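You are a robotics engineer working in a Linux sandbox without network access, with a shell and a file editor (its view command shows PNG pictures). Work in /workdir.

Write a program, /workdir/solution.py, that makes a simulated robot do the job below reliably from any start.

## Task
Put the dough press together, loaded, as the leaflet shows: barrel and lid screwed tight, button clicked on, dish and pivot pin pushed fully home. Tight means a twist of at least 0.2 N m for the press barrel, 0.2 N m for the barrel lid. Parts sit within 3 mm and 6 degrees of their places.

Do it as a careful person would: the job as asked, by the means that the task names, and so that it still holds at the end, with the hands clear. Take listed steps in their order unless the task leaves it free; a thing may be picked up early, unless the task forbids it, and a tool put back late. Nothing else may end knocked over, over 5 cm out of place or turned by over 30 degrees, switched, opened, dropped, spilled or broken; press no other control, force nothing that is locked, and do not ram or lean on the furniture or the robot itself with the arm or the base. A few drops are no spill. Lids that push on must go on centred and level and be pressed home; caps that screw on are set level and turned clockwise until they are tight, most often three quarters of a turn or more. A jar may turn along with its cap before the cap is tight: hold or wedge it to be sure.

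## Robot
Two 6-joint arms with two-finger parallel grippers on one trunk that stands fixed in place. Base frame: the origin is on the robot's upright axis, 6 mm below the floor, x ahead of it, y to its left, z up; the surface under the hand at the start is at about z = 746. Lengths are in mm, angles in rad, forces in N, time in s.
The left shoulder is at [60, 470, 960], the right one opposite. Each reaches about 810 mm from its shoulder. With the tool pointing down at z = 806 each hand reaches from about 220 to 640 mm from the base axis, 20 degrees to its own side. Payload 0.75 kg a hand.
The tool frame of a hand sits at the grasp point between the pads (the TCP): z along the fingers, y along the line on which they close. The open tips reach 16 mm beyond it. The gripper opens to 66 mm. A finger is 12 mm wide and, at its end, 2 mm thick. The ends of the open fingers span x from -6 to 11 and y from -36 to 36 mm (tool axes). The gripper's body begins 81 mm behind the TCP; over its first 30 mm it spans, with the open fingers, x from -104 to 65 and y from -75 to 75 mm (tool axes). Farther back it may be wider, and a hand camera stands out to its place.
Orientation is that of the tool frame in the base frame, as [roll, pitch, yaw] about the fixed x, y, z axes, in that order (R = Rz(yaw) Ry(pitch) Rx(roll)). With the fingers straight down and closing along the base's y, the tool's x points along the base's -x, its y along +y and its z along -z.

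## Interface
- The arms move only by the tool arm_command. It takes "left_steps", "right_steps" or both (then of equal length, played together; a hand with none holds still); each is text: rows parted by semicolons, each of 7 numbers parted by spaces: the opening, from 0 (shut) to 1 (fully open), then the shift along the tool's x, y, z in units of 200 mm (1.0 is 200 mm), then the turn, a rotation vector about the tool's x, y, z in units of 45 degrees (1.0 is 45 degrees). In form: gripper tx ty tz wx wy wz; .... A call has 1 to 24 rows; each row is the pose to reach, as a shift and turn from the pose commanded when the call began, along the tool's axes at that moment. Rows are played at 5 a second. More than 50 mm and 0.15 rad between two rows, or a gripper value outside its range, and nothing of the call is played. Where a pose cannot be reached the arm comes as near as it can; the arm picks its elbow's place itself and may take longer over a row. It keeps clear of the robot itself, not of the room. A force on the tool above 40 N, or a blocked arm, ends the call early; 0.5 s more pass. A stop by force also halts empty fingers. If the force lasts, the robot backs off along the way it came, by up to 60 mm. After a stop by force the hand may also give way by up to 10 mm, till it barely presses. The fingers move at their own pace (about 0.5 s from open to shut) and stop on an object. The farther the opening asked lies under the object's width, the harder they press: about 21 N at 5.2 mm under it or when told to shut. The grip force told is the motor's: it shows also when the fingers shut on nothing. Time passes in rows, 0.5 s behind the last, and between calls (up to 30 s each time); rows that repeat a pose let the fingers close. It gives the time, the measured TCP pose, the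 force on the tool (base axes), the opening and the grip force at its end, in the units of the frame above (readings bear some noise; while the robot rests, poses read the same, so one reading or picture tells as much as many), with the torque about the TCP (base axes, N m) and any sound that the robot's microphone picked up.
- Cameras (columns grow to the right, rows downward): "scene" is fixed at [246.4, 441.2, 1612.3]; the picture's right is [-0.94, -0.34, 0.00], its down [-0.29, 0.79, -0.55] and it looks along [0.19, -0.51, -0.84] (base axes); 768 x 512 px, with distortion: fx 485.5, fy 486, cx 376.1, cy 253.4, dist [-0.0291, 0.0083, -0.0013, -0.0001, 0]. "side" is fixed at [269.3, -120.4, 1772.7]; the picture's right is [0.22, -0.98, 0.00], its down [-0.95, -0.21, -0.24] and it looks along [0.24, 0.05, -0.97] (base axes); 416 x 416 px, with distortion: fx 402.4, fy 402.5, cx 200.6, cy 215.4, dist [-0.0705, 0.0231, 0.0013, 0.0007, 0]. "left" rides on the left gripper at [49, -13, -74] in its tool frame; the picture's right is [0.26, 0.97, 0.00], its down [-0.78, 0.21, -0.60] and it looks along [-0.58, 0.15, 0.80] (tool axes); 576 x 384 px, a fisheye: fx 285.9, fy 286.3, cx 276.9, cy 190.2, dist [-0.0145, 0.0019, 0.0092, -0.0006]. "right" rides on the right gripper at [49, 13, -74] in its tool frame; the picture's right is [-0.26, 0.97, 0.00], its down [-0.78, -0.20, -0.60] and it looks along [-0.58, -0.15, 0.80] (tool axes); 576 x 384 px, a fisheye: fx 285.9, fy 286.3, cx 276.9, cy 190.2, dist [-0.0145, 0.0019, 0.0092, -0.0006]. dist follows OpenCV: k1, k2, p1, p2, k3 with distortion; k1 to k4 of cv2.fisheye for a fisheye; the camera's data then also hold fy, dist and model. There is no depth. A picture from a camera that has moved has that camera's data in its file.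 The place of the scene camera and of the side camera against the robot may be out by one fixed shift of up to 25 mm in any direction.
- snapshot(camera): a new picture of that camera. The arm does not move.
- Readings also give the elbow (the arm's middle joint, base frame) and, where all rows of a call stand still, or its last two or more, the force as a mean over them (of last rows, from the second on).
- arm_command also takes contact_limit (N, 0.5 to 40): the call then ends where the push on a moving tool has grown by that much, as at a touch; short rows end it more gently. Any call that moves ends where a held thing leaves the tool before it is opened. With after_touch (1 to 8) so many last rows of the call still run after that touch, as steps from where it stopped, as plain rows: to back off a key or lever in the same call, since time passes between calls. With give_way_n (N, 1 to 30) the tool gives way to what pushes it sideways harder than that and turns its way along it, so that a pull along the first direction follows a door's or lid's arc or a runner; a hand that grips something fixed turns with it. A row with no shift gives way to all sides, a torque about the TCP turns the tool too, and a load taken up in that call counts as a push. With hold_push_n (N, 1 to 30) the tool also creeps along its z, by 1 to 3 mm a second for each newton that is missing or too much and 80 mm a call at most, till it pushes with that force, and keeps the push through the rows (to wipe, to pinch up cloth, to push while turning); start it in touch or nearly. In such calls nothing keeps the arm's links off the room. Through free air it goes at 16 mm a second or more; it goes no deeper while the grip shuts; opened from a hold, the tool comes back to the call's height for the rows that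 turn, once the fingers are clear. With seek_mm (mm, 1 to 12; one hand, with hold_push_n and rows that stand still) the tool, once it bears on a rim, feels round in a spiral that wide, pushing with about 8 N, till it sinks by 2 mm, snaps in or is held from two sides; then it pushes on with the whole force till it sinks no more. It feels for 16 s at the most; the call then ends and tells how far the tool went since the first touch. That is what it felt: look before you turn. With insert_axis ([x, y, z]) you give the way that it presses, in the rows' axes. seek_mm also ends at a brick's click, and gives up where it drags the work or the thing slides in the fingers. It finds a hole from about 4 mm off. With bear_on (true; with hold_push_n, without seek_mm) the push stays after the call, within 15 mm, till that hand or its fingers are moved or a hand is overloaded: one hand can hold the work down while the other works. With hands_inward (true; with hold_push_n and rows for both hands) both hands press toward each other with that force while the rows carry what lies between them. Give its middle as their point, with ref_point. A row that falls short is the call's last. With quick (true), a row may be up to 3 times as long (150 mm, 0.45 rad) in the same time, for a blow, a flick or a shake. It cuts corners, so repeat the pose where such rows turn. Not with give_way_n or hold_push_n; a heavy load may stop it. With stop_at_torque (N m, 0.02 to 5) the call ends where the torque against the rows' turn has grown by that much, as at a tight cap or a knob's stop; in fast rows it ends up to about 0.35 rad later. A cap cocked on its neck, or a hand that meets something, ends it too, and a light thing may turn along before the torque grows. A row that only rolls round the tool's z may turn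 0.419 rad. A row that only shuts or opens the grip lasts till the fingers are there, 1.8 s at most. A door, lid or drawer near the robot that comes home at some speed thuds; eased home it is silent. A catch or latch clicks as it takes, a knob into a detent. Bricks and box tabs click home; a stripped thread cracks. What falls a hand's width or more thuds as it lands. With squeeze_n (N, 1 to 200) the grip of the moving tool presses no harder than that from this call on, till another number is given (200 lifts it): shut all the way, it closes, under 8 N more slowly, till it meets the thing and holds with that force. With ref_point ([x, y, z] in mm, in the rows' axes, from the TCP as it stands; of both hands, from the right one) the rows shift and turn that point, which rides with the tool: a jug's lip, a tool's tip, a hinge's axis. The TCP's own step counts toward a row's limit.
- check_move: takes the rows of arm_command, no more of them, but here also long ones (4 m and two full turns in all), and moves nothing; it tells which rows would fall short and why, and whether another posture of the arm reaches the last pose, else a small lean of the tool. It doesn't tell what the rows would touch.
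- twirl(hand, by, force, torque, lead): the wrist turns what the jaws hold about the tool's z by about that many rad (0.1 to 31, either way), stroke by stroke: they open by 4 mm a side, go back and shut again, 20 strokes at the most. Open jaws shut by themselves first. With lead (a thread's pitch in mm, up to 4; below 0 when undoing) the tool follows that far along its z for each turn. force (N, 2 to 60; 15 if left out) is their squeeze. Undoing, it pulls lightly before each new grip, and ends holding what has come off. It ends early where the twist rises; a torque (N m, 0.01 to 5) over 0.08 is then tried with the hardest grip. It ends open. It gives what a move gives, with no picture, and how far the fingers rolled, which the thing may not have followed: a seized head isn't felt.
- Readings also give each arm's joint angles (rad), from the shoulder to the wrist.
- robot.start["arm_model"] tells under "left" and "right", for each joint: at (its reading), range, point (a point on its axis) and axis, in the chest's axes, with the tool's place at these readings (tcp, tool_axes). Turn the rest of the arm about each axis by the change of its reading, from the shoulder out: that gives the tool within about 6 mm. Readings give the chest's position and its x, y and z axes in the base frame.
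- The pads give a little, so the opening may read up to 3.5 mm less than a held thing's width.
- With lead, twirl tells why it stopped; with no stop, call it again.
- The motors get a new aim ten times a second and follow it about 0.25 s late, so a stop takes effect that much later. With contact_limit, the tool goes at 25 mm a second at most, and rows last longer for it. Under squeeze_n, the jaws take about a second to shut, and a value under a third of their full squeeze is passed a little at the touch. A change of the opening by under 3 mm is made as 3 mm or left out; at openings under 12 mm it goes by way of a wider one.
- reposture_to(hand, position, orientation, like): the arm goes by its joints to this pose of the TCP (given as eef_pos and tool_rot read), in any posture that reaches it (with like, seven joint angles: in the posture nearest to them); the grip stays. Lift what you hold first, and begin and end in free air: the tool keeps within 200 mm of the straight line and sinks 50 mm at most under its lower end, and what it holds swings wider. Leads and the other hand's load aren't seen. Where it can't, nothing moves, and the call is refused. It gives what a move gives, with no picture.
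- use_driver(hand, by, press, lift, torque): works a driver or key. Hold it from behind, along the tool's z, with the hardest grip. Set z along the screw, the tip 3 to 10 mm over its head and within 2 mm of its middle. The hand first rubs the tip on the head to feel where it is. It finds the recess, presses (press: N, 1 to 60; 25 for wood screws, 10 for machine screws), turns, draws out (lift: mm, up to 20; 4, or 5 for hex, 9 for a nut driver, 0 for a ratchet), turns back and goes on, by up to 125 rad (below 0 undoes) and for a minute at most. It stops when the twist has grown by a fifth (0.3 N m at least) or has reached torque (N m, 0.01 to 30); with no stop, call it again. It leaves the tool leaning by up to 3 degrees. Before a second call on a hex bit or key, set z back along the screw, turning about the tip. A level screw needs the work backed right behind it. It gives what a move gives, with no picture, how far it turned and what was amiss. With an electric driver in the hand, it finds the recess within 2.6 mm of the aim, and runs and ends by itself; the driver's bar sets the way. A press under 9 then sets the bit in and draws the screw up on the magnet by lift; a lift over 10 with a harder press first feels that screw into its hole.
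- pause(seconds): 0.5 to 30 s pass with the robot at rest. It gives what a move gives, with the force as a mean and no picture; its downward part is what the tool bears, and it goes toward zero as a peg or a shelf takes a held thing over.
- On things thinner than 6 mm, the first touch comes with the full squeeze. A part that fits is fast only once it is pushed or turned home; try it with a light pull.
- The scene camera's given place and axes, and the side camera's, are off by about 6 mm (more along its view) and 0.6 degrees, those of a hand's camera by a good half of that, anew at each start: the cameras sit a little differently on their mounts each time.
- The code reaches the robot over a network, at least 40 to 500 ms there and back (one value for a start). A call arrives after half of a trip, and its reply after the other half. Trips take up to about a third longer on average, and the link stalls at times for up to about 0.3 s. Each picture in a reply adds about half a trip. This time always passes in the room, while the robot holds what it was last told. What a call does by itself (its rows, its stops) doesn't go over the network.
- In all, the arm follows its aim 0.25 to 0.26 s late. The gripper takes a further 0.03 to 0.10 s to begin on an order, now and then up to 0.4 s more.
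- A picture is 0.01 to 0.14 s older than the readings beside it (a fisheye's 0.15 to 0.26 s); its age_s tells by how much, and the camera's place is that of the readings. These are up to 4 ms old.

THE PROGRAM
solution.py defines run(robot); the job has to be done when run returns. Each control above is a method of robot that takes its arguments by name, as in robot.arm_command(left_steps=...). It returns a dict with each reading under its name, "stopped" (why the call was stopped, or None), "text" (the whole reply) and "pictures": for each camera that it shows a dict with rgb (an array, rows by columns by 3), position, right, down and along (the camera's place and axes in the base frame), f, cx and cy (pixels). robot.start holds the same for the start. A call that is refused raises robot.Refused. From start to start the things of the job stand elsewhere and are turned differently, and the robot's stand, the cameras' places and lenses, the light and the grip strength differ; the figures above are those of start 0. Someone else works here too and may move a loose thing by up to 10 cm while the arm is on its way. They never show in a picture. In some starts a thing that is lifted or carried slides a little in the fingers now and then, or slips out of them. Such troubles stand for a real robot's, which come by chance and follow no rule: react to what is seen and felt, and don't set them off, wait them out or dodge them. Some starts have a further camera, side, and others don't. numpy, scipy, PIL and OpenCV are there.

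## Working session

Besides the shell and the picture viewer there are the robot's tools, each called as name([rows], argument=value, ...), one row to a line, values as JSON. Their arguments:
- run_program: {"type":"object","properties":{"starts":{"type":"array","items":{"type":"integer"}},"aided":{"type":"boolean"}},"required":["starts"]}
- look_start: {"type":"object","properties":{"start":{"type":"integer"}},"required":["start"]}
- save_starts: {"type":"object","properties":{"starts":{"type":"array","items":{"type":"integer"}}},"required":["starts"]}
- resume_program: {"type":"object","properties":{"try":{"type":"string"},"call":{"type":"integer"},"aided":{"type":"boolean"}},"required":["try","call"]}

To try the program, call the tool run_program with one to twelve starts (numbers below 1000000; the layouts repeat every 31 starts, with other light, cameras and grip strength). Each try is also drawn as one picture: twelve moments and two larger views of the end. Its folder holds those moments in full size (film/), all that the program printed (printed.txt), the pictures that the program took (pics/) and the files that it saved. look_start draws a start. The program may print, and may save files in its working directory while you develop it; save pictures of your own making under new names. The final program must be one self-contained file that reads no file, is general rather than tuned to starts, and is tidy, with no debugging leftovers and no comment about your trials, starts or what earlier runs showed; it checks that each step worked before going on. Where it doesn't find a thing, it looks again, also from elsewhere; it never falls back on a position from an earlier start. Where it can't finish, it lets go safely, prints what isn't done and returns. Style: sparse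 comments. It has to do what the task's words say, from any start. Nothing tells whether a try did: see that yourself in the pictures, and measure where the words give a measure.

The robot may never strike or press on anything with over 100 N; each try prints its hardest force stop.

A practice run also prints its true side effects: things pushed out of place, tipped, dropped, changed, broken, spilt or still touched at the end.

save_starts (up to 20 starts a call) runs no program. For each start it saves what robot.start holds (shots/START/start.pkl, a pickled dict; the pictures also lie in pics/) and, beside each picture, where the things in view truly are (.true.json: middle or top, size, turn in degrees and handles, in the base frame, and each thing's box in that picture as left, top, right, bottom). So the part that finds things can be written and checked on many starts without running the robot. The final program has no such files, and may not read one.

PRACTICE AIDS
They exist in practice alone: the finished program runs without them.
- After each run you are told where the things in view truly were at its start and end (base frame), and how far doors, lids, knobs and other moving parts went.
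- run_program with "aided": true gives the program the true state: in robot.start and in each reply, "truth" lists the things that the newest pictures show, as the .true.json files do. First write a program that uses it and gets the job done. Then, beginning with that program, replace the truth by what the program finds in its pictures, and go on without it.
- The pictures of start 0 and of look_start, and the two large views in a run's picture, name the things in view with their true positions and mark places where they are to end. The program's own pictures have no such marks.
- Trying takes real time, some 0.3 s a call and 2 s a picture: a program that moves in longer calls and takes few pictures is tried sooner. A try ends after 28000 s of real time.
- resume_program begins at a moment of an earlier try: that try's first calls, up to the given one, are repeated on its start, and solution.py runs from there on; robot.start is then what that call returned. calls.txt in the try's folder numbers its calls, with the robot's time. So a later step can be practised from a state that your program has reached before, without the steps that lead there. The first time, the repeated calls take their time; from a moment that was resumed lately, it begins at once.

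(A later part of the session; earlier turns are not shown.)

```bash
cd /workdir && cat src/ia_survey.py src/y_debug.py dev/t_run.py tools/pr.py tools/show.py
```

```text
# ---------------------------------------------------------------- finding things on the table

def disc(tint, radius, z):
    return Rim(tint, (radius, radius), radius, z)


# What each thing shows from above as it lies on the table, in the order in which they are sought.
MARKS = {STAND: [Placed(Rim('red', (82.5, 70), 1, 10), shift(22.5, -5))],
         LEAFLET: [Wire('white', (0, -210, 0), (0, 210, 0), (-1, 0, 0)),
                   *(Wire('white', (.36 * z, 210 * side, z), (.36 * z + 12, 210 * side, z), (0, side, 0))
                     for side in (-1, 1) for z in (5, 16, 50, 100))],
         BARREL: [Rim('gold', (38 + more, 28 + more), 6 + more, 28) for more in (0, 5, 10)], LID: [disc('gold', 29, 12)],
         DOUGH: [disc('green', 23, 25)],
         LEVER: [Placed(Rim('red', (60, 8), 1, 10), shift(36)), Placed(disc('black', 15, 12), shift(-81.5))],
         CRADLE: [Placed(Rim('wood', (30, 25), 1, 4), shift(-2))],
         DISH: [Rim('white', (29, 58), 9, 16), Rim('white', (23, 52), 4, 16, -1)], DIE: [disc('dotted', 19.5, 14)],
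         PLUNGER: [disc('white', 24.7, 5)], BUTTON: [disc('black', 15, 8)], PIN: [Placed(disc('black', 11, 10), shift(-17))]}
HEADINGS = rz(rad(np.arange(0, 360, 5)))


class Survey:
    """Edges from several views, laid on level planes over the table, where the things' marks can be matched."""
    PITCH = 2.5
    GRID = np.stack(np.mgrid[150:800:PITCH, -520:580:PITCH, :1], -1)[:, :, 0]

    def __init__(self, views, table, covers=()):
        self.views, self.table, self.fields, self.weights = views, table, {}, []
        for view in views:
            back = inv(view.camera)
            rays = place(back, self.GRID[::4, ::4] + UP * (table + 10))
            blockers = view.hand + [(shape, back @ pose) for shape, pose in covers]
            shown = view.picture.inside(view.picture.project(rays))
            shown[shown] = ~hidden(rays[shown], blockers, -2)
            self.weights.append(cv2.resize(shown * (350 / norm(rays, axis=-1)) ** 3, self.GRID.shape[1::-1]))

    def field(self, kind, height):
        """The mean outward direction of the tint's edges, as complex numbers."""
        if (kind, height) not in self.fields:
            total, points = 0, self.GRID + UP * (self.table + height)
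            for view, weight in zip(self.views, self.weights):
                pixels = view.picture.project(place(inv(view.camera), points)).astype(np.float32)
                tint = cv2.remap(view.picture.tint(kind), pixels, None, cv2.INTER_LINEAR, borderMode=cv2.BORDER_REPLICATE)
                slope = np.stack(np.gradient(cv2.GaussianBlur(tint, (0, 0), 1)), -1) @ [-1, -1j]
                total = total + weight * slope / (abs(slope) + .05)
            self.fields[kind, height] = total / (sum(self.weights) + .3)
        return self.fields[kind, height]

    def match(self, marks):
        total, count = 0, 0
        for mark in marks:
            points, _, away = (np.concatenate(column) for column in zip(*mark.edges(UP, self.PITCH)))
            cells = (points[:, :2] / self.PITCH).round().astype(int)
            pattern = np.zeros(2 * abs(cells).max(0) + 1, np.complex64)
            np.add.at(pattern, tuple((abs(cells).max(0) - cells).T), away[:, :2] @ [1, -1j])
            total, count = total + fftconvolve(self.field(mark.tint, points[0, 2]), pattern, 'same').real, count + len(points)
        return total / count

    def proposals(self, thing, spins, allowed, count):
        """The likeliest places on the table."""
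        scores = np.array([self.match(placed(MARKS[thing], spin)) for spin in spins])
        best = scores.max(0) * allowed
        for _ in range(count):
            i, j = np.unravel_index(best.argmax(), best.shape)
            yield shift(*self.GRID[i, j] + UP * self.table) @ spins[scores[:, i, j].argmax()]
            best[norm(self.GRID - self.GRID[i, j], axis=-1) < 25] = -1

    def judge(self, thing, pose):
        """Fits the thing in the views that show the pose best; gives their joint merit and score, and the pose found."""
        def showing(view):
            seen = inv(view.camera) @ pose
            return Outline(view.picture, thing.shape, seen, view.blockers([thing]), 8).share ** 2 / norm(seen[:3, 3])

        best, *others = sorted(self.views, key=showing, reverse=True)[:3]
        fits = [find_near(best, thing, pose, 7)]
        fits += [find_near(view, thing, fits[0].world, 2, thing is DIE) for view in others]
        return *np.average([(fit.merit, fit.score) for fit in fits], 0, [1 + len(fit.outline.points) for fit in fits]), fits[0].world


def footprint_gap(thing, pose, points):
    """How far the points lie from the thing, seen from above."""
    planes = ConvexHull(place(pose, thing.points)[:, :2]).equations
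    return (points[..., :2] @ planes[:, :2].T + planes[:, 2]).max(-1)


def find_stand(bench):
    """Seeks the stand from high above, wherever it may be."""
    for (x, y, azimuth), arm in itertools.product(((300, 150, 35), (330, 300, 35), (330, 300, 0), (270, 250, 70)), bench.arms):
        bench.travel(arm, aimed((x, -arm.sign * y, bench.table + 295), arm.sign * rad(azimuth), rad(5)))
        view, middle = View(bench, arm), MARKS[STAND][0].at
        fit = max((view.find(bench.press, pose @ middle @ spin @ inv(middle), (10, 10, 15, 3, 3, 5), middle, list(bench.poses()))
                   for pose in Survey([view], bench.table).proposals(STAND, HEADINGS[:36], True, 2) for spin in SPINS[::6]),
                  key=lambda fit: fit.merit)
        if fit.score > .65 and fit.count > 400:
            return fit.world
    raise Trouble('the stand is not to be seen')


def candidates(bench, survey, thing):
    """Poses in which the thing may lie, away from the things that are known."""
    allowed = np.min([footprint_gap(*each, survey.GRID) for each in bench.poses([SAUCER] * (thing is DOUGH)).items()], 0) > 6
    spins = SPINS[:1] if thing.spins_at(thing.rests[0]) else {LEVER: HEADINGS, PIN: SPINS[::2], CRADLE: SPINS[:6]}.get(thing, HEADINGS[:36:2])
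    rests = {CRADLE: SPINS[::6], DOUGH: [ON_SAUCER]}.get(thing, thing.rests[:2])
    return [pose @ rest for pose in survey.proposals(thing, spins, allowed, 4 - len(rests) // 2) for rest in rests]


def look_closely(bench, thing, pose):
    arms = sorted(bench.arms, key=lambda arm: norm(arm.shoulder - pose[:3, 3]))
    gazes = [(azimuth, tilt, distance) for distance in (180, 240) for tilt in (5, 20, 35) for azimuth in (0, -30, 30)]
    for view in itertools.islice(views_of(bench, place(pose, thing.middle), gazes, arms), 2):
        fit = find_near(view, thing, pose, 7)
        if fit.score > .6 and fit.count > 25:
            return fit.world


def locate(bench, survey, thing):
    """Checks the thing's last known place, else seeks it; a doubtful find gets a closer look."""
    known = bench.loose.pop(thing, bench.loose[CRADLE] @ IN_CRADLE if thing is PIN else None)
    finds = [] if known is None else [survey.judge(thing, known)]
    if not finds or finds[0][1] < .7:
        finds += [survey.judge(thing, pose) for pose in candidates(bench, survey, thing)]
    for merit, score, pose in sorted(finds, key=first, reverse=True)[:4]:
        note('LOCATE', thing.name, pose[:2, 3], 'merit', merit, 'score', score, 'others', np.sort([f[0] for f in finds if norm(f[2] - pose) > 12])[::-1][:2])  #D
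        if score < .7:
            pose = look_closely(bench, thing, pose)
        if pose is not None:
            bench.loose[thing] = pose
            return
    raise Trouble(f'the {thing.name} is not to be seen')


def look_around(bench):
    """Finds every loose thing, and the part of the table that is known to bear things."""
    views = []
    for arm in sorted(bench.arms, key=lambda arm: -arm.q[0] * arm.sign):
        for x, y, tilt in ((560, 0, 18), (320, 0, 0), (320, 170, -5), (560, 170, 8), (560, 340, 8), (320, 340, -5)):
            point = np.array([x, -arm.sign * y, bench.table])
            views.append(view_from(bench, arm, gazing(arm, point, -deg(arm.bearing(point)) * y / 400, tilt, 360)))
    survey = Survey([view for view in views if view], bench.table, [(bench.press, bench.stand)])
    if LEAFLET not in bench.loose:
        behind = survey.GRID[..., 0] > max(bench.stand[0, 3] + 40, 480)
        bench.loose[LEAFLET], = survey.proposals(LEAFLET, rz(rad(np.arange(-24, 24, 1.5))), behind, 1)
    for thing in MARKS:
        if thing not in (STAND, LEAFLET, *bench.fitted):
            locate(bench, survey, thing)
        if thing is DOUGH and SAUCER not in bench.loose:
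            bench.loose[SAUCER] = bench.loose[DOUGH] @ inv(ON_SAUCER)
    if bench.ground is None:
        bench.ground = ground_of(bench)


def ground_of(bench):
    axes = rz(heading(bench.loose[LEAFLET]))
    points = np.concatenate([place(inv(axes) @ pose, thing.points) for thing, pose in bench.poses().items()])
    return Placed(Box('none', *zip(points.min(0)[:2], points.max(0)[:2]), (-9999, 9999)), axes)
import pickle, time
LOG = []
np.set_printoptions(precision=2, suppress=True, linewidth=200)
OUT = []
TRUTH = {}


def save_log():
    pictures = [l for l in LOG if l[0] == 'snap']
    for l in pictures:
        if not isinstance(l[3]['rgb'], bytes):
            l[3]['rgb'] = cv2.imencode('.jpg', l[3]['rgb'], [cv2.IMWRITE_JPEG_QUALITY, 97, cv2.IMWRITE_JPEG_SAMPLING_FACTOR, 0x111111])[1].tobytes()
    pickle.dump(LOG, open('log.pkl', 'wb'))


def sound(reply):
    return ' '.join(l for l in reply['text'].split('\n') if not l.startswith(('left', 'right', 'chest', 't:', 'stops so')))


def note(*words):
    if OUT:
        print(CALLS[0], *(f'{w:.2f}' if isinstance(w, float) else w for w in words), file=OUT[0], flush=True)


CALLS = [0]


def where(e):
    import traceback
    return '>'.join(f.name for f in traceback.extract_tb(e.__traceback__)[1:])


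class Counting:
    def __init__(self, robot):
        self.robot, self.start, self.Refused = robot, robot.start, robot.Refused
        self.keep(robot.start)
        OUT.append(open('out.txt', 'w'))

    def keep(self, reply):
        TRUTH.update({t['name']: t for t in reply.get('truth', [])})
        return reply

    def __getattr__(self, name):
        def call(**words):
            CALLS[0] += 1
            return self.keep(getattr(self.robot, name)(**words))
        return call


def record(fit):
    o = fit.outline
    good = (abs(fit.miss) < 1.2) & (fit.trust > .08) if hasattr(fit, 'miss') and len(fit.miss) == len(o.pixels) else np.zeros(len(o.pixels), bool)
    return dict(pixels=o.pixels.astype(np.float32), crease=o.kind == 'crease', good=good, pose=fit.pose, score=fit.score)


NAMES = {STAND: 'dough press stand', DISH: 'catch dish', DIE: 'noodle die', BARREL: 'press barrel', DOUGH: 'dough roll', PLUNGER: 'plunger', LID: 'barrel lid',
         BUTTON: 'thrust button', LEVER: 'press lever', PIN: 'pivot pin', CRADLE: 'pin cradle', SAUCER: 'dough saucer', LEAFLET: 'leaflet'}


def true_poses(truth):
    z = truth['dough press stand']['foot_top_z'][0]
    out = {}
    for thing, name in NAMES.items():
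        t = truth.get('pivot pin' if thing is CRADLE else name)
        if t:
            ground = shift(*t['centre'][:2], z) @ rz(rad(t['yaw']))
            extra = {STAND: shift(-22.5, 5), PIN: rz(np.pi / 2), CRADLE: rz(np.pi / 2), DOUGH: shift(z=5), LEAFLET: rz(np.pi / 2) @ shift(-96)}.get(thing, np.eye(4))
            out[thing] = ground @ extra @ (IN_CRADLE if thing is PIN else thing.rests[0])
    return out


def tell(*things):
    if 'dough press stand' in TRUTH:
        S = true_poses(TRUTH)[STAND]
        for thing in [t for t in things if NAMES[t] in TRUTH]:
            t = TRUTH[NAMES[thing]]
            if thing is STAND:
                note('TRUE stand', S[:3, 3], t['yaw'], 'tilt', t['tilt'])
            else:
                note('TRUE', thing.name, place(inv(S), t['centre']).round(1), 'yaw', round(deg(wrap(rad(t['yaw']) - heading(S)))), 'tilt', t['tilt'], np.array(t['foot_top_z']) - S[2, 3])
import glob as _g
_run, _attempt, _Bench = run, attempt, Bench


def attempt(bench, step, *more):
    _attempt(bench, step, *more)
    bench.left.send([bench.left.order])
    names = lambda d: {t.name: p for t, p in d.items()}
    arms = [{k: v for k, v in vars(a).items() if k not in ('robot', 'reply', 'partner', 'held')} for a in bench.arms]
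    rest = {k: v for k, v in vars(bench).items() if k not in ('robot', 'arms', 'left', 'right', 'loose', 'fitted', 'calibration')}
    t = bench.left.reply['t']
    pickle.dump(dict(step=step.__name__, calls=CALLS[0], key=np.r_[bench.left.q, bench.right.q], t=t, arms=arms, loose=names(bench.loose), fitted=names(bench.fitted), rest=rest,
                     state=bench.calibration.state, cov=bench.calibration.covariance) | dict(rest=rest | dict(ground=(bench.ground.solid.ends, bench.ground.at))), open(f'cp_{CALLS[0]}_{step.__name__}.pkl', 'wb'))
    note('CHECKPOINT', step.__name__, t, 'cpu', time.process_time()); save_log()


def run(robot):
    global Bench, wake
    robot = Counting(robot)
    if robot.start['t'] > 1:
        robot.start.setdefault('pictures', {})
        for s in ('left', 'right'):
            robot.start['pictures'][s] = pickle.load(open('/workdir/shots/0/start.pkl', 'rb'))['pictures'][s]
        bench = _Bench(robot); key = np.r_[bench.left.q, bench.right.q]
        cp = min((pickle.load(open(f, 'rb')) for f in _g.glob('/workdir/runs/*/cp_*.pkl')), key=lambda c: 100 * abs(c['key'] - key).max() + abs(c['t'] - robot.start['t']))
        note('RESUME', cp['step'], cp['t'], robot.start['t'], abs(cp['key'] - key).max() * 1000)
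        by = {t.name: t for t in NAMES}; CALLS[0] = cp['calls']
        for a, d in zip(bench.arms, cp['arms']):
            vars(a).update(d); a.adrift = True
        vars(bench).update(cp['rest']); bench.ground = Placed(Box('none', *bench.ground[0].T), bench.ground[1])
        bench.loose, bench.fitted = ({by[k]: v for k, v in cp[w].items()} for w in ('loose', 'fitted'))
        bench.calibration.state, bench.calibration.covariance = cp['state'], cp['cov']
        Bench, wake = lambda robot: bench, lambda bench: None
        for name in list(STEPS):
            if STEPS.pop(name).__name__ == cp['step']: break
    try:
        _run(robot)
    except Exception as e:
        import traceback; note(traceback.format_exc()); print('FAILED', repr(e))
    if TRUTH:
        robot.snapshot(camera='scene'); note('FINAL'); tell(STAND, *SEATS)
    save_log()
"""pr.py RUN step : compact glide/TRUE table"""
import sys,re
t=open(f'/workdir/runs/{sys.argv[1]}/out.txt').read()
i=t.index('===== the '+sys.argv[2]); j=t.find('=====',i+8); lo,hi=(int(v) for v in (sys.argv[3:5] or (0,99999)))
out=[]
for l in t[i:j].split('\n')[1:]:
    if not l or not l.split()[0].isdigit() or not lo<=int(l.split()[0])<=hi: continue
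    l=re.sub(r'-?\d+\.\d*',lambda m:f'{float(m[0]):.1f}'.removesuffix('.0') if 'score' not in l else m[0],l); l=re.sub(r' +',' ',l).replace('[ ','[').replace(' ]',']')
    m=re.match(r'(\d+) glide (\w)\w+ (\[.*?\]) miss (\[.*?\]) \[.*?\] F (\[.*?\]) \[.*?\] w (\S+) ?(.*)',l)
    if m: l=f'{m[1]}{m[2]} {m[3]} m{m[4]} F{m[5]} {m[7]}'
    if ' TRUE ' in l: out[-1]+=' T:'+l.split(' TRUE ')[1]
    else: out.append(l[:150])
print('\n'.join(out))
"""show.py RUN call[,call..] [crop x0 y0 x1 y1 | auto] : snapshots with their fits -> v/m.png"""
import sys,pickle,glob,cv2,numpy as np,os
sys.path.insert(0,'/workdir/tools'); from mont import mont
def load(run): return [l for l in pickle.load(open(sorted(glob.glob(f'/workdir/runs/{run}'))[-1]+'/log.pkl','rb')) if l[0]=='snap']
def rgb(l): return cv2.imdecode(np.frombuffer(l[3]['rgb'],np.uint8),1)
def pic(l,sc=1.,box=None,dots=True):
    im=cv2.resize((255*(rgb(l)[:,:,::-1]/255.)**.75).astype(np.uint8),None,fx=sc,fy=sc,interpolation=cv2.INTER_CUBIC)
    for f in l[8] if dots else []:
        for u,c,g in zip(f['pixels'],f['crease'],f['good']):
            cv2.circle(im,tuple(int(v) for v in (u+.5)*sc*16-8),14,((0,255,0) if not c else (255,255,0)) if g else (255,0,255),-1,cv2.LINE_AA,4)
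    im=im[::-1,::-1]
    if box: b=(np.array(box)*sc).astype(int); im=im[b[1]:b[3],b[0]:b[2]]
    return im.copy()
if __name__=='__main__':
    ims,labs=[],[]; box=[int(v) for v in os.environ['BOX'].split(',')] if 'BOX' in os.environ else None
    for a in sys.argv[1:]:
        run,_,calls=a.partition(':'); S=load(run)
        if not calls: print(run,' '.join(f'{l[2]}{l[1][0]}{len(l[8])}' for l in S)); continue
        for c in calls.split(','):
            l=min(S,key=lambda l:abs(l[2]-int(c))); ims.append(pic(l,float(os.environ.get('SC',1)),box,'RAW' not in os.environ)); labs.append(f'{run[-8:]} {l[2]} {l[1]}')
    if ims: mont(ims,int(os.environ.get('COLS',min(len(ims),max(1,1500//ims[0].shape[1])))),'/workdir/v/m.png',1.,labs)
```

```bash
cd /workdir && python3 tools/pr.py 027_start3 lever 615 662
```

```text
615 fit ['lever'] score 0.98 n 199 moved [-0.69 -0.18 -0.07] [-0.03 -0.09 -0.13]
616l [582.9 88.3 812.6] m[0.5 -0.3 -0.8] F[-12 8.9 1.5] 
617l [589.9 88.8 782.4] m[-0.5 -0.2 0.8] F[-12.5 7.5 1.8] 
618l [591.7 88.9 774.6] m[-0.6 -0.2 -0.1] F[-12.3 7.6 2.6] 
619 grip left 0 11.5 23.4 
620l [561.4 106.4 775.6] m[0.1 1.5 -1.1] F[11.1 -8.3 -5.1] 
622 grip left 30.2 30.7 0 
623l [550.6 107.6 817.6] m[0.6 1.7 -0.3] F[9.7 -5.8 -3.7] 
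623 FETCH lever left tilt 30 cost 1.2 seat 0.4 0.1
625 travel left [566.6 89.4 812.3] q [-0.5 1 0.8 -0.4 1.1 -1.9] vias 0 miss [0 0.3 0] w 65.7 
626 fit ['lever'] score 0.64 n 158 moved [1.74 1.47 -2.93] [0.26 0.4 -0.02]
627l [568.3 90.9 803.3] m[0.7 -0.7 2.3] F[-4.8 1.9 1.4] 
628l [568.3 90.9 772.3] m[-0.2 0.7 -1.4] F[-13.4 6.3 3] 
629l [568.3 90.9 764.3] m[0.3 0.2 -1.1] F[7.8 -3 8.7] 
630 grip left 0 11.5 24 
631l [568.3 90.9 809.3] m[-1.1 2.6 -6.3] F[2.2 -0.1 -6.2] 
632 held lever score 0.89 0.57 n 218 moved [-0.34 1.18 0.07] [-2.27 -0.43 -1.] wide 0.87 0.56 [-0.15 1.15 -0.09] [-2.58 -0.36 -1.19]
633 travel left [401.7 79 1000.2] q [-0.7 0.3 1.4 -0.4 1.1 -1.9] vias 1 miss [-2.5 -0.9 -1.1] w 11.5 
634l [401.7 79 985.2] m[0.3 -0.2 -0.4] F[1.4 -1.9 2] 
635 held lever score 0.71 0.46 n 183 moved [0.17 -0.08 -0.08] [-0.3 -0.09 -0.1] wide 0.72 0.46 [0.3 -0.1 -0.19] [-0.34 -0.03 -0.12]
635 fit ['stand'] score 0.94 n 180 moved [0.59 -0.2 0.2] [-0.23 -0.16 0.23]
636l [401.5 79.9 980.2] m[0.2 0.1 -1.9] F[9.1 -6.9 -0.2] 
637 held lever score 0.69 0.46 n 182 moved [0.08 -0.02 -0.07] [-0.03 0.04 -0.01] wide 0.69 0.46 [0.09 -0.02 -0.08] [-0.05 0.05 -0.02]
637 fit ['stand'] score 0.98 n 177 moved [0.16 -0.1 0.18] [-0.22 -0.07 0.22]
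638l [401.4 80 975.1] m[-0.7 0 0.2] F[7.9 -6 -1.9] 
639l [401.4 80 973.1] m[-1.2 -0.6 0.2] F[1.2 -2.1 2.1]  T:lever [-16.5 -0.4 221] yaw 0 tilt 3 [205 237]
640l [401.4 79.9 967.5] m[0.2 -0.2 0.9] F[0.7 -1.9 1.9] 
640 feed 18.5 [-0.1 -0.2 0] [0 0 0] T:lever [-16.8 1.6 216] yaw 0 tilt 3 [200 232]
641l [401.4 79.9 962.6] m[1.2 -0.8 2.5] F[1.6 -0.7 2.8] 
641 feed 15.4 [1 -0.8 0] [0 0 0] T:lever [-15.8 1.7 213] yaw 0 tilt 3 [196 229]
642l [401.4 79.9 959.5] m[1 -0.7 3.6] F[1.8 -2.1 3.1] 
642 feed 13.9 [1.1 -0.8 0] [0 0 0] T:lever [-16.8 1.6 210] yaw 1 tilt 4 [190 230]
643l [400.7 80.4 967] m[0.7 1.3 -2.7] F[-0.1 0.4 -6.3] 
644l [400.7 80.4 958] m[1 0 2.6] F[-0.9 1.3 1.9] 
644 feed 10.9 [0.6 0.5 0] [0 0 0] T:lever [-17.8 1.5 207] yaw 0 tilt 6 [184 230]
645l [400.7 80.4 955] m[1.8 -0.1 3.7] F[1.2 0 3] 
645 feed 9 [1.2 0.4 0] [0 0 0] T:lever [-17.8 1.5 205] yaw 0 tilt 8 [179 231]
646l [400.7 80.4 953.1] m[1.9 -0.3 3.7] F[0.7 0 3.6] 
646 feed 7.1 [1.4 0.1 0] [0 0 0] T:lever [-17.9 2.4 203] yaw 0 tilt 9 [174 232]
647l [401.2 77.9 953.1] m[1.5 0.6 2.2] F[-6.2 7 -1.4] 
648l [400.8 74.9 952.1] m[1.6 1.1 2] F[-6.4 7.2 -0.7] 
649l [400.6 73.9 950.1] m[2 1.1 3.2] F[-5.4 7.3 -0.7] 
650l [400.8 74.9 947.1] m[2.1 -1 3.4] F[-1.3 1.7 1.2] 
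652 grip left 30.2 30.4 0 
653l [401.5 73.6 995.3] m[0.8 1.4 3.4] F[0.8 0.1 -4.7] heard: thud T:lever [-110.3 -87.3 11] yaw -44 tilt 90 [-8 29]
654 travel left [297 90.4 996.1] q [-1.4 0.1 1.9 1 1 -1.6] vias 1 miss [-0.6 0.1 0.9] w 65.4 
655 fit ['stand'] score 0.90 n 116 moved [0.7 -0.12 0.19] [0.11 0.05 -0.3]
655 fit ['lever'] score 0.24 n 40 moved [-0.73 -6.49 1.6] [-2.28 0.3 -0.32]
656 travel left [307.1 125.3 996.1] q [-1.2 -0.1 2.2 1.1 0.6 -1.4] vias 0 miss [-0.5 -2.3 2.7] w 65.4 
657 fit ['stand'] score 0.95 n 117 moved [2.5 -2.08 0.05] [0.08 -0.04 -0.73]
657 fit ['lever'] score 0.24 n 55 moved [-0.23 -1.14 0.23] [-4.87 0.71 0.49]
658 travel left [328.5 154.7 996.1] q [-0.9 -0.2 2.3 0.1 0.2 -0] vias 0 miss [1.1 -1 1.4] w 65.4 
659 fit ['stand'] score 0.93 n 117 moved [4.18 -3.09 -0.19] [0.11 -0.1 -1.41]
659 fit ['lever'] score 0.20 n 34 moved [-0.95 -4.19 -2.23] [-1.42 0.23 0.66]
659 TROUBLE Trouble('the lever is not in its place') lay_lever_in>offset_seen>unfit
660l [328.5 154.7 996.1] m[0.8 -0.6 1.6] F[3.8 -6.1 0.6] 
661r [380 -440 977.8] m[0.1 -1.2 -2.2] F[5.7 -0.3 -2.6] 
662 travel left [236.2 76.3 928.2] q [-1.4 0.2 2 0.9 0.9 -1.6] vias 0 miss [-0.6 -0.8 1.6] w 65.4 
```

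```bash
cd /workdir && for s in 1 2 5 6 10; do echo "== $s"; grep -A1 -E "SEEN (lever|pin|lid|barrel)" runs/027_start$s/out.txt | grep -v '^--' | sed -E 's/ +/ /g; s/([0-9]\.[0-9])[0-9]/\1/g' | paste - - | cut -c1-170; grep TIGHTEN runs/027_start$s/out.txt; done
```

```text
== 1
247 SEEN barrel [ 0.3 -1.3 6.0] [-0.3 -0.0 -0. ] 0.9	247 TRUE barrel [ -0.3 -0.1 106. ] yaw 120 tilt 0 [ 68. 144.]
313 SEEN barrel [ 0.3 -1.1 0.1] [-0.3 0.0 0. ] 0.8	313 TRUE barrel [ -0.4 -0.5 100. ] yaw 125 tilt 0 [ 62. 138.]
457 SEEN lid [-0.4 -0.1 -1.4] [ 0.6 -0.3 0. ] 0.7	457 TRUE lid [ -0. 0.4 142. ] yaw 36 tilt 0 [133. 152.]
559 SEEN lever [-1.1 -0.2 -4.8] [-0.0 -3.5 -0.1] 0.8	559 TRUE lever [-15.8 1.1 189. ] yaw -1 tilt 3 [169. 208.]
620 SEEN pin [-0.0 -0.4 0.0] [-0.2 0. -0.1] 0.9	620 TRUE pin [ 71.5 -5.6 193. ] yaw -1 tilt 89 [180. 206.]
305 TIGHTEN [0.15 0.26 0.33 0.34 0.37 0.39 0.4 ] 57.10
449 TIGHTEN [0.06 0.31 0.31 0.32 0.36 0.39 0.4 ] 55.60
== 2
295 SEEN barrel [-0.2 -0.7 -0.2] [-0.4 0.0 0. ] 0.9	295 TRUE barrel [ 0.1 0.7 100. ] yaw 73 tilt 180 [ 62. 138.]
373 SEEN barrel [-0.0 -1.1 6.0] [-0.3 0.0 0. ] 0.9	373 TRUE barrel [ 0.1 0.7 107. ] yaw -57 tilt 0 [ 69. 145.]
446 SEEN barrel [-0.0 -1.0 -0. ] [-0.3 0.0 0. ] 0.9	446 TRUE barrel [ 0. 0.3 101. ] yaw -50 tilt 0 [ 63. 139.]
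591 SEEN lid [-0.0 -0.1 -1.4] [ 0.6 -0.2 -0. ] 0.7	591 TRUE lid [ 0.1 0.7 142. ] yaw -6 tilt 0 [133. 152.]
682 SEEN lever [-0.1 -0.4 -4.6 ] [ 0.0 -2.9 0.0] 0.8	682 TRUE lever [-15.7 -0. 190. ] yaw 0 tilt 2 [172. 208.]
718 SEEN pin [-0.7 -0.4 -0.1] [-0.0 0. -0.7] 0.7	718 TRUE pin [ 71.6 -5.5 193. ] yaw -2 tilt 89 [180. 206.]
438 TIGHTEN [0.12 0.25 0.31 0.37 0.36 0.38 0.35] 56.80
583 TIGHTEN [0.23 0.27 0.32 0.36 0.42] 57.20
== 5
282 SEEN barrel [-0.7 -0.5 -0.5] [-0.2 -0.0 -0. ] 0.8	282 TRUE barrel [ 0.2 -0.2 100. ] yaw 29 tilt 180 [ 62. 138.]
459 SEEN barrel [-0.6 -0.8 5.7 ] [-0.1 -0.0 0. ] 0.9	459 TRUE barrel [ 0.3 0.2 106. ] yaw 35 tilt 0 [ 68. 144.]
526 SEEN barrel [-0.4 -0.5 -0.1] [-0.4 0.0 0. ] 0.8	526 TRUE barrel [ -0.5 -0.5 100. ] yaw 40 tilt 0 [ 62. 138.]
682 SEEN lid [-0.5 -0.0 -1.7 ] [ 0.7 -0.4 -0. ] 0.8	682 TRUE lid [ 0.2 -0.2 142. ] yaw 96 tilt 0 [132. 151.]
828 SEEN lever [-0.4 -0.2 -3.6] [ 0.0 -2.3 -0.1] 0.7	828 TRUE lever [-15.4 -0.3 190. ] yaw 0 tilt 2 [172. 208.]
861 SEEN pin [-0.9 -0.5 -0.1] [-0.0 -0. -0.7] 0.6	861 TRUE pin [ 71.3 -5. 193. ] yaw -3 tilt 89 [180. 206.]
518 TIGHTEN [0.12 0.29 0.33 0.32 0.35 0.35 0.43] 56.20
674 TIGHTEN [0.22 0.31 0.36 0.3  0.3  0.37 0.37] 55.80
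== 6
336 SEEN barrel [-0.5 -1.0 6. ] [-0.3 -0.0 0. ] 0.9	336 TRUE barrel [ -0.5 -0.5 106. ] yaw -94 tilt 0 [ 68. 144.]
405 SEEN barrel [-0.4 -0.8 -0.0] [-0.3 0.0 -0. ] 0.9	405 TRUE barrel [ 0.3 0.2 100. ] yaw -87 tilt 0 [ 62. 138.]
553 SEEN lid [-0.3 -0.3 -1.2] [ 0.3 -0.5 0. ] 0.7	553 TRUE lid [ 0.3 0.2 142. ] yaw 98 tilt 0 [132. 151.]
657 SEEN lever [-1.0 -0.4 -3.7] [-0.0 -2.3 0.5] 0.8	657 TRUE lever [-16.7 0.5 189. ] yaw 0 tilt 3 [171. 207.]
690 SEEN pin [-0.6 -0.0 -0.0] [ 0.1 0. -0.5] 0.7	690 TRUE pin [ 71.7 -5.5 193. ] yaw -2 tilt 92 [180. 206.]
397 TIGHTEN [0.17 0.25 0.32 0.32 0.38 0.37 0.41] 57.30
545 TIGHTEN [0.07 0.28 0.1  0.13 0.14 0.12 0.29] 55.70
== 10
179 SEEN barrel [ 0.1 -0.9 -0.3] [-0.3 -0.0 -0. ] 0.8	179 TRUE barrel [ -0.1 -0.2 100. ] yaw 120 tilt 180 [ 62. 138.]
264 SEEN barrel [-0.1 -1.2 5.9] [-0.0 -0.0 0. ] 0.9	264 TRUE barrel [ -0.1 -0.2 107. ] yaw 177 tilt 0 [ 69. 145.]
330 SEEN barrel [-0.2 -1.0 0. ] [-0.4 -0.0 -0. ] 0.8	330 TRUE barrel [ 0. 0.2 101. ] yaw 176 tilt 0 [ 63. 139.]
487 SEEN lid [-0.3 -0.2 -1.7] [ 0.7 -0.0 -0. ] 0.6	487 TRUE lid [ 0. 0.2 143. ] yaw 35 tilt 0 [133. 152.]
577 SEEN lever [-0.3 -0.5 -4.5] [ 0.0 -2.8 0.4] 0.8	577 TRUE lever [-15.2 -1.2 190. ] yaw 0 tilt 2 [172. 208.]
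631 SEEN pin [-0.2 -0.0 -0.0] [-0.1 -0. -0.2] 0.8	631 TRUE pin [ 72.1 -5.2 194. ] yaw -1 tilt 90 [182. 206.]
206 TIGHTEN [0.19 0.23 0.18 0.18 0.2  0.19 0.13] 56.20
322 TIGHTEN [0.11 0.41 0.68] 56.20
479 TIGHTEN [0.24 0.3  0.31 0.32 0.36 0.39 0.35] 55.60
```

```bash
cd /workdir && python3 tools/pr.py 027_start3 lever 700 737 | grep -v "^[0-9]*l " | cut -c1-130; python3 tools/pr.py 027_start10 pin | tail -32 | cut -c1-140
```

```text
701 held lever score 0.60 0.42 n 150 moved [1.11 -0.45 -7.6] [1.36 0.28 -0.13] wide 0.66 0.45 [1.71 -0.21 -5.88] [6.1 2.97 -2.2]
702 travel left [399.6 66.9 996.6] q [-0.8 0.5 1.1 -0.1 1.4 0.9] vias 1 miss [-1.2 0.2 -2.3] w 15.5 
704 held lever score 0.53 0.35 n 131 moved [0.85 -1.93 -7.09] [-1.05 -0.03 0.28] wide 0.46 0.32 [1.63 -1.75 -7.58] [-3.02 3.07 0.0
704 fit ['stand'] score 0.90 n 120 moved [-0.3 0.42 -0.8] [-0.07 -0.08 -0.03]
706 held lever score 0.57 0.38 n 145 moved [0.14 0.15 -1.2] [-1.2 -0.68 0.16] wide 0.53 0.36 [-0.67 0.2 -1.3] [-1.56 -0.86 0.23]
706 fit ['stand'] score 0.87 n 94 moved [-0.45 0.7 -0.35] [-0.03 -0.01 0.]
709 feed 17.5 [0.7 -0.4 0] [0 0 0] T:lever [-13 3.1 194] yaw 0 tilt 91 [157 232]
710 feed 14.6 [1.1 -0.6 0] [0 0 0] T:lever [-13 3.1 191] yaw 0 tilt 91 [149 233]
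711 feed 14.9 [1.5 -0.5 0] [0 0 0] T:lever [-13 3.1 191] yaw 0 tilt 90 [150 232]
713 feed 14 [-0.6 0.3 0] [0 0 0] T:lever [-13.7 1 191] yaw 0 tilt 90 [150 232]
715 feed 14.6 [-1.5 0.1 0] [-1.6 0 -0] T:lever [-13.6 0 191] yaw 0 tilt 90 [150 232]
717 feed 13.4 [1.9 1.6 0] [1.3 0.9 0] T:lever [-15 2.9 190] yaw 0 tilt 90 [148 232]
719 feed 14.4 [-0.2 -1.4 0] [-0.5 -1.5 -0] T:lever [-11.7 1.3 191] yaw 0 tilt 90 [150 233]
721 feed 13.6 [1.1 1.4 0] [-0.5 1.5 -0] T:lever [-14.8 1.9 190] yaw 1 tilt 90 [149 232]
723 feed 13.2 [1.2 -0.1 0] [1.3 -0.9 0] T:lever [-14 3 191] yaw 0 tilt 90 [149 232]
725 feed 13 [-3.3 0.8 0] [-3 0 -0] T:lever [-14.3 -2.1 191] yaw 1 tilt 90 [149 232]
727 feed 12.7 [-2.2 -0.2 0] [2.7 1.3 0] T:lever [-13.6 0 190] yaw -1 tilt 91 [148 232]
729 feed 12.9 [-2.3 -2.2 0] [-1.9 -2.4 -0] T:lever [-11.6 0.3 191] yaw -1 tilt 91 [149 233]
731 feed 12 [3.5 2.8 0] [0.7 2.9 0] T:lever [-17.2 4.6 190] yaw 0 tilt 91 [148 231]
733 feed 13.6 [1.8 -2.1 0] [0.7 -2.9 0] T:lever [-12.1 4.3 191] yaw 0 tilt 91 [150 233]
735 feed 12.3 [-0.9 1.7 0] [-1.9 2.4 -0] T:lever [-15.5 -0.2 190] yaw 0 tilt 90 [149 232]
737 feed 12.3 [3.1 -0.8 0] [2.7 -1.3 0] T:lever [-14.2 5 190] yaw 1 tilt 90 [149 232]
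737 TROUBLE Trouble('the lever does not go in') lay_lever_in>feed
611 feed 10.3 [-0.1 0.3 0.1] [0.5 -1.5 -0] T:pin [71.3 -16.6 194] yaw -1 tilt 89 [182 207]
612r [371.2 -34.1 953.1] m[1.3 0.6 0.2] F[8.9 13.2 0.6] 
613r [379.8 -31.4 953.1] m[-4.8 0.1 -0.7] F[-10.6 -12.9 -1.6] 
613 feed 9 [-0.2 0.6 -0.7] [-0.4 1.3 -0.9] T:pin [71 -14.4 194] yaw -1 tilt 89 [181 206]
614r [372.9 -35 955.4] m[1.1 1.8 -1.8] F[10.1 15.3 -1.6] 
615r [381.5 -32.4 955.4] m[-5.7 0.4 -1.7] F[-8.2 -8.8 -0.8] 
615 feed 8.5 [0 -0.1 0.5] [0.1 -0.5 1.5] T:pin [71.3 -13.5 194] yaw 0 tilt 90 [182 206]
616r [373.6 -35.5 951.6] m[1.3 2.2 2] F[7.3 11.9 -1.1] 
617r [382.2 -32.9 951.6] m[-5.2 1 0.9] F[-10.5 -12.1 -0.3] 
617 feed 7.2 [0.1 -0.3 -0.3] [0.2 -0.8 -2.9] T:pin [71.6 -12.5 193] yaw 0 tilt 89 [181 206]
618r [374.1 -32.7 955.1] m[1.2 0.2 -1.1] F[10.3 15.5 -0.8] 
619r [382.7 -30.1 955.1] m[-4.7 -0.3 -1.4] F[-10.7 -12.7 -2.2] 
619 feed 5.8 [-0.2 0.7 0.7] [-0.6 1.9 2.2] T:pin [70.9 -11.3 194] yaw 0 tilt 90 [182 206]
620r [376.5 -36.1 952.7] m[0.2 3.2 1.1] F[9.7 17.5 -0.7] 
621r [385.1 -33.5 952.7] m[-6.5 1.7 0.2] F[-11 -11.3 -1.7] 
621 feed 5.6 [0.1 -0.5 -0.1] [0.8 -2.7 -1.1] T:pin [71.9 -11.6 194] yaw 0 tilt 90 [182 206]
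622r [375.4 -31.5 953] m[2.1 -0.1 0.8] F[8.3 11.1 0.3] 
623r [384.1 -28.9 953] m[-3.7 -0.7 0] F[-10 -13.7 -1.3] 
623 feed 3.4 [-0.2 0.6 0.1] [-0.9 2.9 -0.2] T:pin [70.6 -9.1 194] yaw -1 tilt 90 [182 206]
624r [386.2 -28.3 953] m[-3.5 -0.5 -0.1] F[-10.9 -13.8 -1.7] 
624 feed 0.8 [-0.2 0.8 0] [-0.9 2.9 -0.2] T:pin [71.2 -7.2 194] yaw -1 tilt 90 [182 206]
625r [388.6 -27.5 953] m[-4.7 -1.2 0.1] F[-13.5 -16.5 -1.4]  T:pin [70.9 -4.9 194] yaw 0 tilt 90 [182 206]
626r [391 -26.8 953] m[-4.8 -1.4 -0.1] F[-14.2 -17.5 0.4]  T:pin [71.2 -4.8 194] yaw -1 tilt 90 [182 206]
628 grip right 37.5 37.3 0 
629r [366.9 -34.2 972.8] m[2.2 -0.7 2.7] F[6.7 11.3 0.9]  T:pin [72.1 -5.2 194] yaw -1 tilt 90 [182 206]
630 travel right [369.2 -34.4 1054.9] q [1 0.7 0.6 0 1.8 0.4] vias 0 miss [-0.4 1.1 0.3] w 66.1 
631 fit ['stand'] score 0.87 n 314 moved [0.33 -0.63 -0.38] [-0.04 0.03 1.43]
631 fit ['pin'] score 0.85 n 24 moved [-0.15 0.18 -0.09] [-0.04 0.12 -0.27]
631 SEEN pin [-0.2 -0.1 -0.1] [-0.1 -0 -0.3] 0.8 T:pin [72.1 -5.2 194] yaw -1 tilt 90 [182 206] T:stand [383.4 47.9 748] -71 tilt 0
632 CHECKPOINT push_pin_home 1156.2 cpu 43.3
633 travel right [380 -440 977] q [0.1 -0.2 2.1 0 1.1 0.1] vias 0 miss [0.1 -0 1] w 66.1 
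634 FINAL T:stand [383.4 47.9 748] -71 tilt 0 T:dish [-0.1 -21.5 24] yaw -1 tilt 0 [15 32] T:die [0.1 0.6 73] yaw 119 tilt 0 [65 80] T:barre
```

```bash
cd /workdir && for s in 1 2 5 6 10; do echo "== $s"; python3 tools/pr.py 027_start$s pin | grep -E "feed" | sed -E 's/^([0-9]+) feed ([-0-9.]+) (\[[^]]*\]) (\[[^]]*\]) T:pin (\[[^]]*\]) yaw ([-0-9]+) tilt ([0-9]+).*/\2\5\6,\7/' | tr '\n' ' '; echo; done; for s in 1 2 5 6 10; do echo "== $s"; python3 tools/pr.py 027_start$s lever | grep -E "T:lever" | sed -E 's/.* T:lever (\[[^]]*\]) yaw ([-0-9]+) tilt ([0-9]+).*/\1\2,\3/' | tr '\n' ' '; echo; done; grep -h stroke runs/027_start6/out.txt | sed -E 's/ +/ /g' | tail -12
```

```text
== 1
32.9[72.3 -37 193]-1,88 31.2[71.8 -35.7 193]-1,88 29.6[71.6 -33.5 193]-1,88 28.8[71.6 -33.5 193]-1,88 27.7[71.9 -32.5 193]-1,88 26.6[71.3 -31.2 193]0,88 25.7[71.7 -30.3 193]-1,88 25.2[71.7 -30.3 193]0,89 24.6[71.1 -29 193]0,89 24.6[71.1 -29 193]-1,89 24.4[71.5 -28.1 193]0,88 23.7[71.5 -28.1 193]-1,89 24[71.5 -28.1 193]0,89 22.1[71.3 -25.9 193]0,89 20.4[71.6 -24.9 193]-1,89 18.6[71.4 -22.7 193]-1,89 17.6[71.4 -22.7 193]-1,89 17.9[72.7 -22.1 194]0,89 15.9[72.1 -20.8 193]0,89 14.2[71.9 -18.6 193]0,89 12.3[71.7 -16.4 193]0,89 10.6[72 -15.4 193]0,89 8.8[71.8 -13.2 193]0,89 7.1[71.6 -11 193]-1,89 5.5[72.3 -9.1 193]-1,88 3.8[71.8 -7.8 193]-1,89 1.8[71.5 -5.6 193]-1,89 
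== 2
31.7[71.2 -36.6 193]-1,89 29.2[71.4 -34.4 193]-1,89 25.1[71.3 -30.8 193]-1,89 22.1[72 -27.7 193]-1,89 19.2[71.4 -24.9 193]-1,89 17[71.6 -22.7 193]-1,89 14.6[70.9 -19.9 193]-1,89 12[71.2 -17.7 193]-1,89 9.6[71.4 -15.5 193]-1,89 6.5[71.3 -11.9 193]-1,89 3.3[71.2 -8.3 193]-1,89 0.6[71.4 -6.1 193]-1,89 
== 5
32.2[72.4 -34.9 192]1,88 27.8[72.8 -30.7 192]1,88 23.8[72.4 -27.1 192]1,88 19.2[72.1 -22.1 192]1,88 15.3[72.5 -17.9 192]1,88 11.6[72.1 -14.3 193]1,88 7.1[72.5 -10.1 193]1,88 3[72.8 -5.9 193]1,88 -0.6[71.5 -5.2 193]0,88 
== 6
31.9[72.5 -36.6 193]0,92 27[71.5 -32.2 194]0,92 23.2[71.2 -28.6 193]0,92 19.2[71.7 -24.4 194]0,92 16.2[71.3 -20.8 193]0,92 12.7[71.6 -18 193]0,92 8.8[72.1 -13.8 193]0,92 4.7[71.7 -10.2 193]0,92 1[72.2 -6 193]0,92 
== 10
31.8[71.8 -37.8 193]-1,87 29.5[70.5 -35.3 193]-2,88 27.8[71.1 -33.4 193]-2,88 25.9[70.8 -31.2 193]-2,88 24.2[70.1 -29.9 193]-2,88 22.9[70.4 -29 193]-2,88 21[71.1 -27.1 193]-1,88 19.6[71.7 -25.2 193]-1,88 17.1[71.3 -23 193]-1,88 15.2[71 -20.8 193]-1,88 13.6[71.3 -19.8 193]-1,88 12.4[70.7 -18.5 193]-1,88 11.5[71 -17.6 194]-1,88 10.3[71.3 -16.6 194]-1,89 9[71 -14.4 194]-1,89 8.5[71.3 -13.5 194]0,90 7.2[71.6 -12.5 193]0,89 5.8[70.9 -11.3 194]0,90 5.6[71.9 -11.6 194]0,90 3.4[70.6 -9.1 194]-1,90 0.8[71.2 -7.2 194]-1,90 
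== 1
[-18.4 -0 216]0,1 [-18.4 -0 211]0,0 [-18.4 -0 206]0,0 [-19.4 0.4 200]0,0 [-15.8 1.1 189]-1,3 [-15.8 1.1 189]-1,3 
== 2
[-20.1 0.4 215]-1,1 [-19.3 -0.1 208]-1,0 [-20.1 0.4 201]-1,0 [-15.7 -0 190]0,2 [-15.7 -0 190]0,2 
== 5
[-19 -0.7 216]0,1 [-18.2 -0 213]0,1 [-17.6 -0.8 212]0,1 [-19.6 0.1 207]0,1 [-18.2 -0 201]0,1 [-19.6 0.1 195]0,1 [-15.4 -0.3 190]0,2 [-15.4 -0.3 190]0,2 
== 6
[-18.1 0.7 216]0,0 [-18.1 0.7 208]0,1 [-18.1 0.7 201]0,1 [-18.1 0.7 194]0,1 [-16.7 0.5 189]0,3 [-16.7 0.5 189]0,3 
== 10
[-17.4 1.7 218]0,1 [-18 -0.2 213]0,1 [-18 -0.2 207]0,1 [-18 -0.2 204]0,1 [-18.3 -1.2 198]0,1 [-15.2 -1.2 190]0,2 [-15.2 -1.2 190]0,2 
367 stroke [0.06 0.07 0.09] 57.30
374 stroke [-0.11 -0.2 0.1 ] 56.30
379 stroke [0.07 0.2 0.07] 57.00
385 stroke [-0.23 -0.09 0.08] 56.30
494 stroke [ 0.26 -0.03 0.07] 55.70
499 stroke [ 0.04 -0.04 0.08] 57.30
504 stroke [0.2 0.29 0.07] 57.30
509 stroke [0. 0.18 0.08] 55.70
516 stroke [0.03 0.23 0.08] 57.00
522 stroke [ 0.09 -0.09 0.06] 57.30
528 stroke [-0.12 0.06 0.08] 55.70
533 stroke [-0.05 -0.19 0.08] 57.30
```

```bash
cd /workdir && python3 tools/pr.py 027_start2 die 150 195 | grep -E "feed|held|fit|grip|TROUB" | sed -E 's/ yaw [-0-9]+//' | cut -c1-118; python3 tools/pr.py 027_start5 barrel 335 381 | grep -E "feed|held|fit|grip|TROUB|FETCH" | sed -E 's/ yaw [-0-9]+//' | cut -c1-118
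```

```text
152 fit ['die'] score 0.91 n 292 moved [2.96 5.57 0.91] [0.09 0.09 -0.32]
156 grip left 0 47.2 33 
158 held die score 0.92 0.75 n 395 moved [-2.33 0.03 -2.] [-0.09 -0.13 0.27] wide 0.92 0.75 [-2.33 0.02 -2.02] [-0.09 
161 held die score 0.88 0.73 n 373 moved [-0. 0. 0.06] [0.04 -0.05 -0.] wide 0.88 0.73 [-0.01 0. 0.06] [0.04 -0.05 0.]
161 fit ['stand'] score 0.75 n 175 moved [-0.73 1.01 2.56] [-0.12 0.03 0.08]
163 held die score 0.88 0.72 n 372 moved [-0.01 0. 0.02] [-0. 0. 0.] wide 0.88 0.72 [-0. 0.01 0.01] [-0. 0.01 0.01]
163 fit ['stand'] score 0.73 n 186 moved [-0.69 0.71 1.22] [-0.2 0.04 -0.06]
166 feed 3.3 [0.1 0 0] [0 0 0] T:die [-0.4 -0.1 76] tilt 0 [68 83]
167 feed 3 [-0.3 -0.3 0] [0 0 0] T:die [-0.4 -0.1 76] tilt 0 [68 83]
169 feed 4.2 [2.7 -1.1 0] [0 0 0] T:die [2 1.9 77] tilt 1 [69 85]
171 feed 5.3 [-2.7 0.3 0] [-1.6 0 -0] T:die [-1.5 -1.8 78] tilt 1 [70 86]
173 feed 3.6 [1.8 0.6 0] [1.3 0.9 0] T:die [0.7 1.6 76] tilt 1 [69 84]
175 feed 4.4 [-0.2 -2.1 0] [-0.5 -1.5 -0] T:die [1.3 -1.2 77] tilt 1 [69 85]
177 feed 5.2 [-0.2 2.6 0] [-0.5 1.5 -0] T:die [-2.9 1.5 78] tilt 0 [70 85]
179 feed 3.5 [0.1 0.2 0] [1.3 -0.9 0] T:die [-0.4 -0.1 76] tilt 0 [69 83]
181 feed 4.8 [-2.6 -0.2 0] [-3 0 -0] T:die [-1.5 -1.8 77] tilt 1 [69 85]
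183 feed 4.2 [2.2 0.1 0] [2.7 1.3 0] T:die [0.7 1.6 77] tilt 1 [69 85]
185 feed 4.3 [-0.8 -2.1 0] [-1.9 -2.4 -0] T:die [0.8 -2 77] tilt 1 [69 85]
187 feed 5.2 [1.9 3.3 0] [0.7 2.9 0] T:die [-1.9 3.2 78] tilt 1 [70 86]
189 feed 4.7 [-0.5 -2.9 0] [0.7 -2.9 0] T:die [2.1 -1.7 77] tilt 1 [69 85]
191 feed 3.9 [-0.7 1 0] [-1.9 2.4 -0] T:die [-1.2 0.4 76] tilt 1 [68 85]
193 feed 3.5 [1.3 0.5 0] [2.7 -1.3 0] T:die [0.1 0.7 76] tilt 2 [68 84]
193 TROUBLE Trouble('the die does not go in') seat_die>lower>feed
335 grip right 66 66 0 
336 FETCH barrel left tilt 45 cost 2.1 seat 0.7 0
339 fit ['barrel'] score 0.71 n 140 moved [2.51 7.31 0.98] [0.06 0.1 0.02]
343 grip left 0 57 23.2 
345 held barrel score 0.73 0.48 n 225 moved [-0.09 0.07 -0.89] [-0.01 0.09 -0.] wide 0.74 0.48 [-0.09 0.07 -0.89] [-0.
348 held barrel score 0.84 0.52 n 268 moved [0.02 0.03 0.06] [0.06 0.16 0.05] wide 0.84 0.53 [0.03 0.03 0.05] [0.08 0.
348 fit ['stand'] score 0.77 n 132 moved [1.43 -0.02 -0.41] [0.01 -0.02 -0.72]
350 held barrel score 0.89 0.53 n 285 moved [-0.02 -0.01 0.05] [0.01 -0. -0.] wide 0.88 0.53 [-0.02 -0.01 0.05] [0.04 
350 fit ['stand'] score 0.78 n 124 moved [1.23 -0.06 0.24] [0.01 -0.33 -0.62]
353 feed 12.4 [-1.1 0.7 0] [0 0 0] T:barrel [-1.2 -0.1 110] tilt 0 [72 148]
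354 feed 9.4 [-0.1 -0 0] [0 0 0] T:barrel [0.2 -0.2 106] tilt 0 [68 144]
355 feed 9.4 [0.1 0 0] [0 0 0] T:barrel [0.2 -0.2 106] tilt 0 [68 144]
357 feed 9.5 [0.3 -0.4 0] [0 0 0] T:barrel [0.2 -0.2 106] tilt 0 [68 144]
359 feed 10.9 [-0.7 0.3 0] [-1.6 0 -0] T:barrel [-0.4 0.6 106] tilt 1 [67 145]
361 feed 11.4 [0.3 0.1 0] [1.3 0.9 0] T:barrel [-0.4 0.6 106] tilt 0 [68 144]
363 feed 11.9 [-0.5 -0.6 0] [-0.5 -1.5 -0] T:barrel [0.2 -0.2 106] tilt 1 [68 145]
365 feed 14.1 [0.4 1 0] [-0.5 1.5 -0] T:barrel [0.2 -0.2 106] tilt 0 [68 144]
367 feed 14.5 [1.4 0.2 0] [1.3 -0.9 0] T:barrel [1 0.4 106] tilt 0 [68 144]
369 feed 15.6 [-0.7 0.1 0] [-3 0 -0] T:barrel [-0.6 -0.9 107] tilt 2 [68 146]
371 feed 14.9 [1.2 0.9 0] [2.7 1.3 0] T:barrel [0.2 -0.2 106] tilt 0 [68 144]
373 feed 15.8 [0.2 0.8 0] [-1.9 -2.4 -0] T:barrel [-0.6 -0.9 107] tilt 2 [68 145]
375 feed 16.6 [1.1 1.6 0] [0.7 2.9 0] T:barrel [0.2 -0.2 106] tilt 0 [68 144]
377 feed 16.9 [0.8 0.3 0] [0.7 -2.9 0] T:barrel [-0.3 1 106] tilt 0 [68 144]
379 feed 17.6 [-1.2 1.8 0] [-1.9 2.4 -0] T:barrel [0.9 -0.6 106] tilt 0 [68 144]
381 feed 18.7 [1.1 0.6 0] [2.7 -1.3 0] T:barrel [-0.5 -0.5 106] tilt 0 [68 144]
381 TROUBLE Trouble('the barrel does not go in') screw_barrel_on>lower>feed
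```

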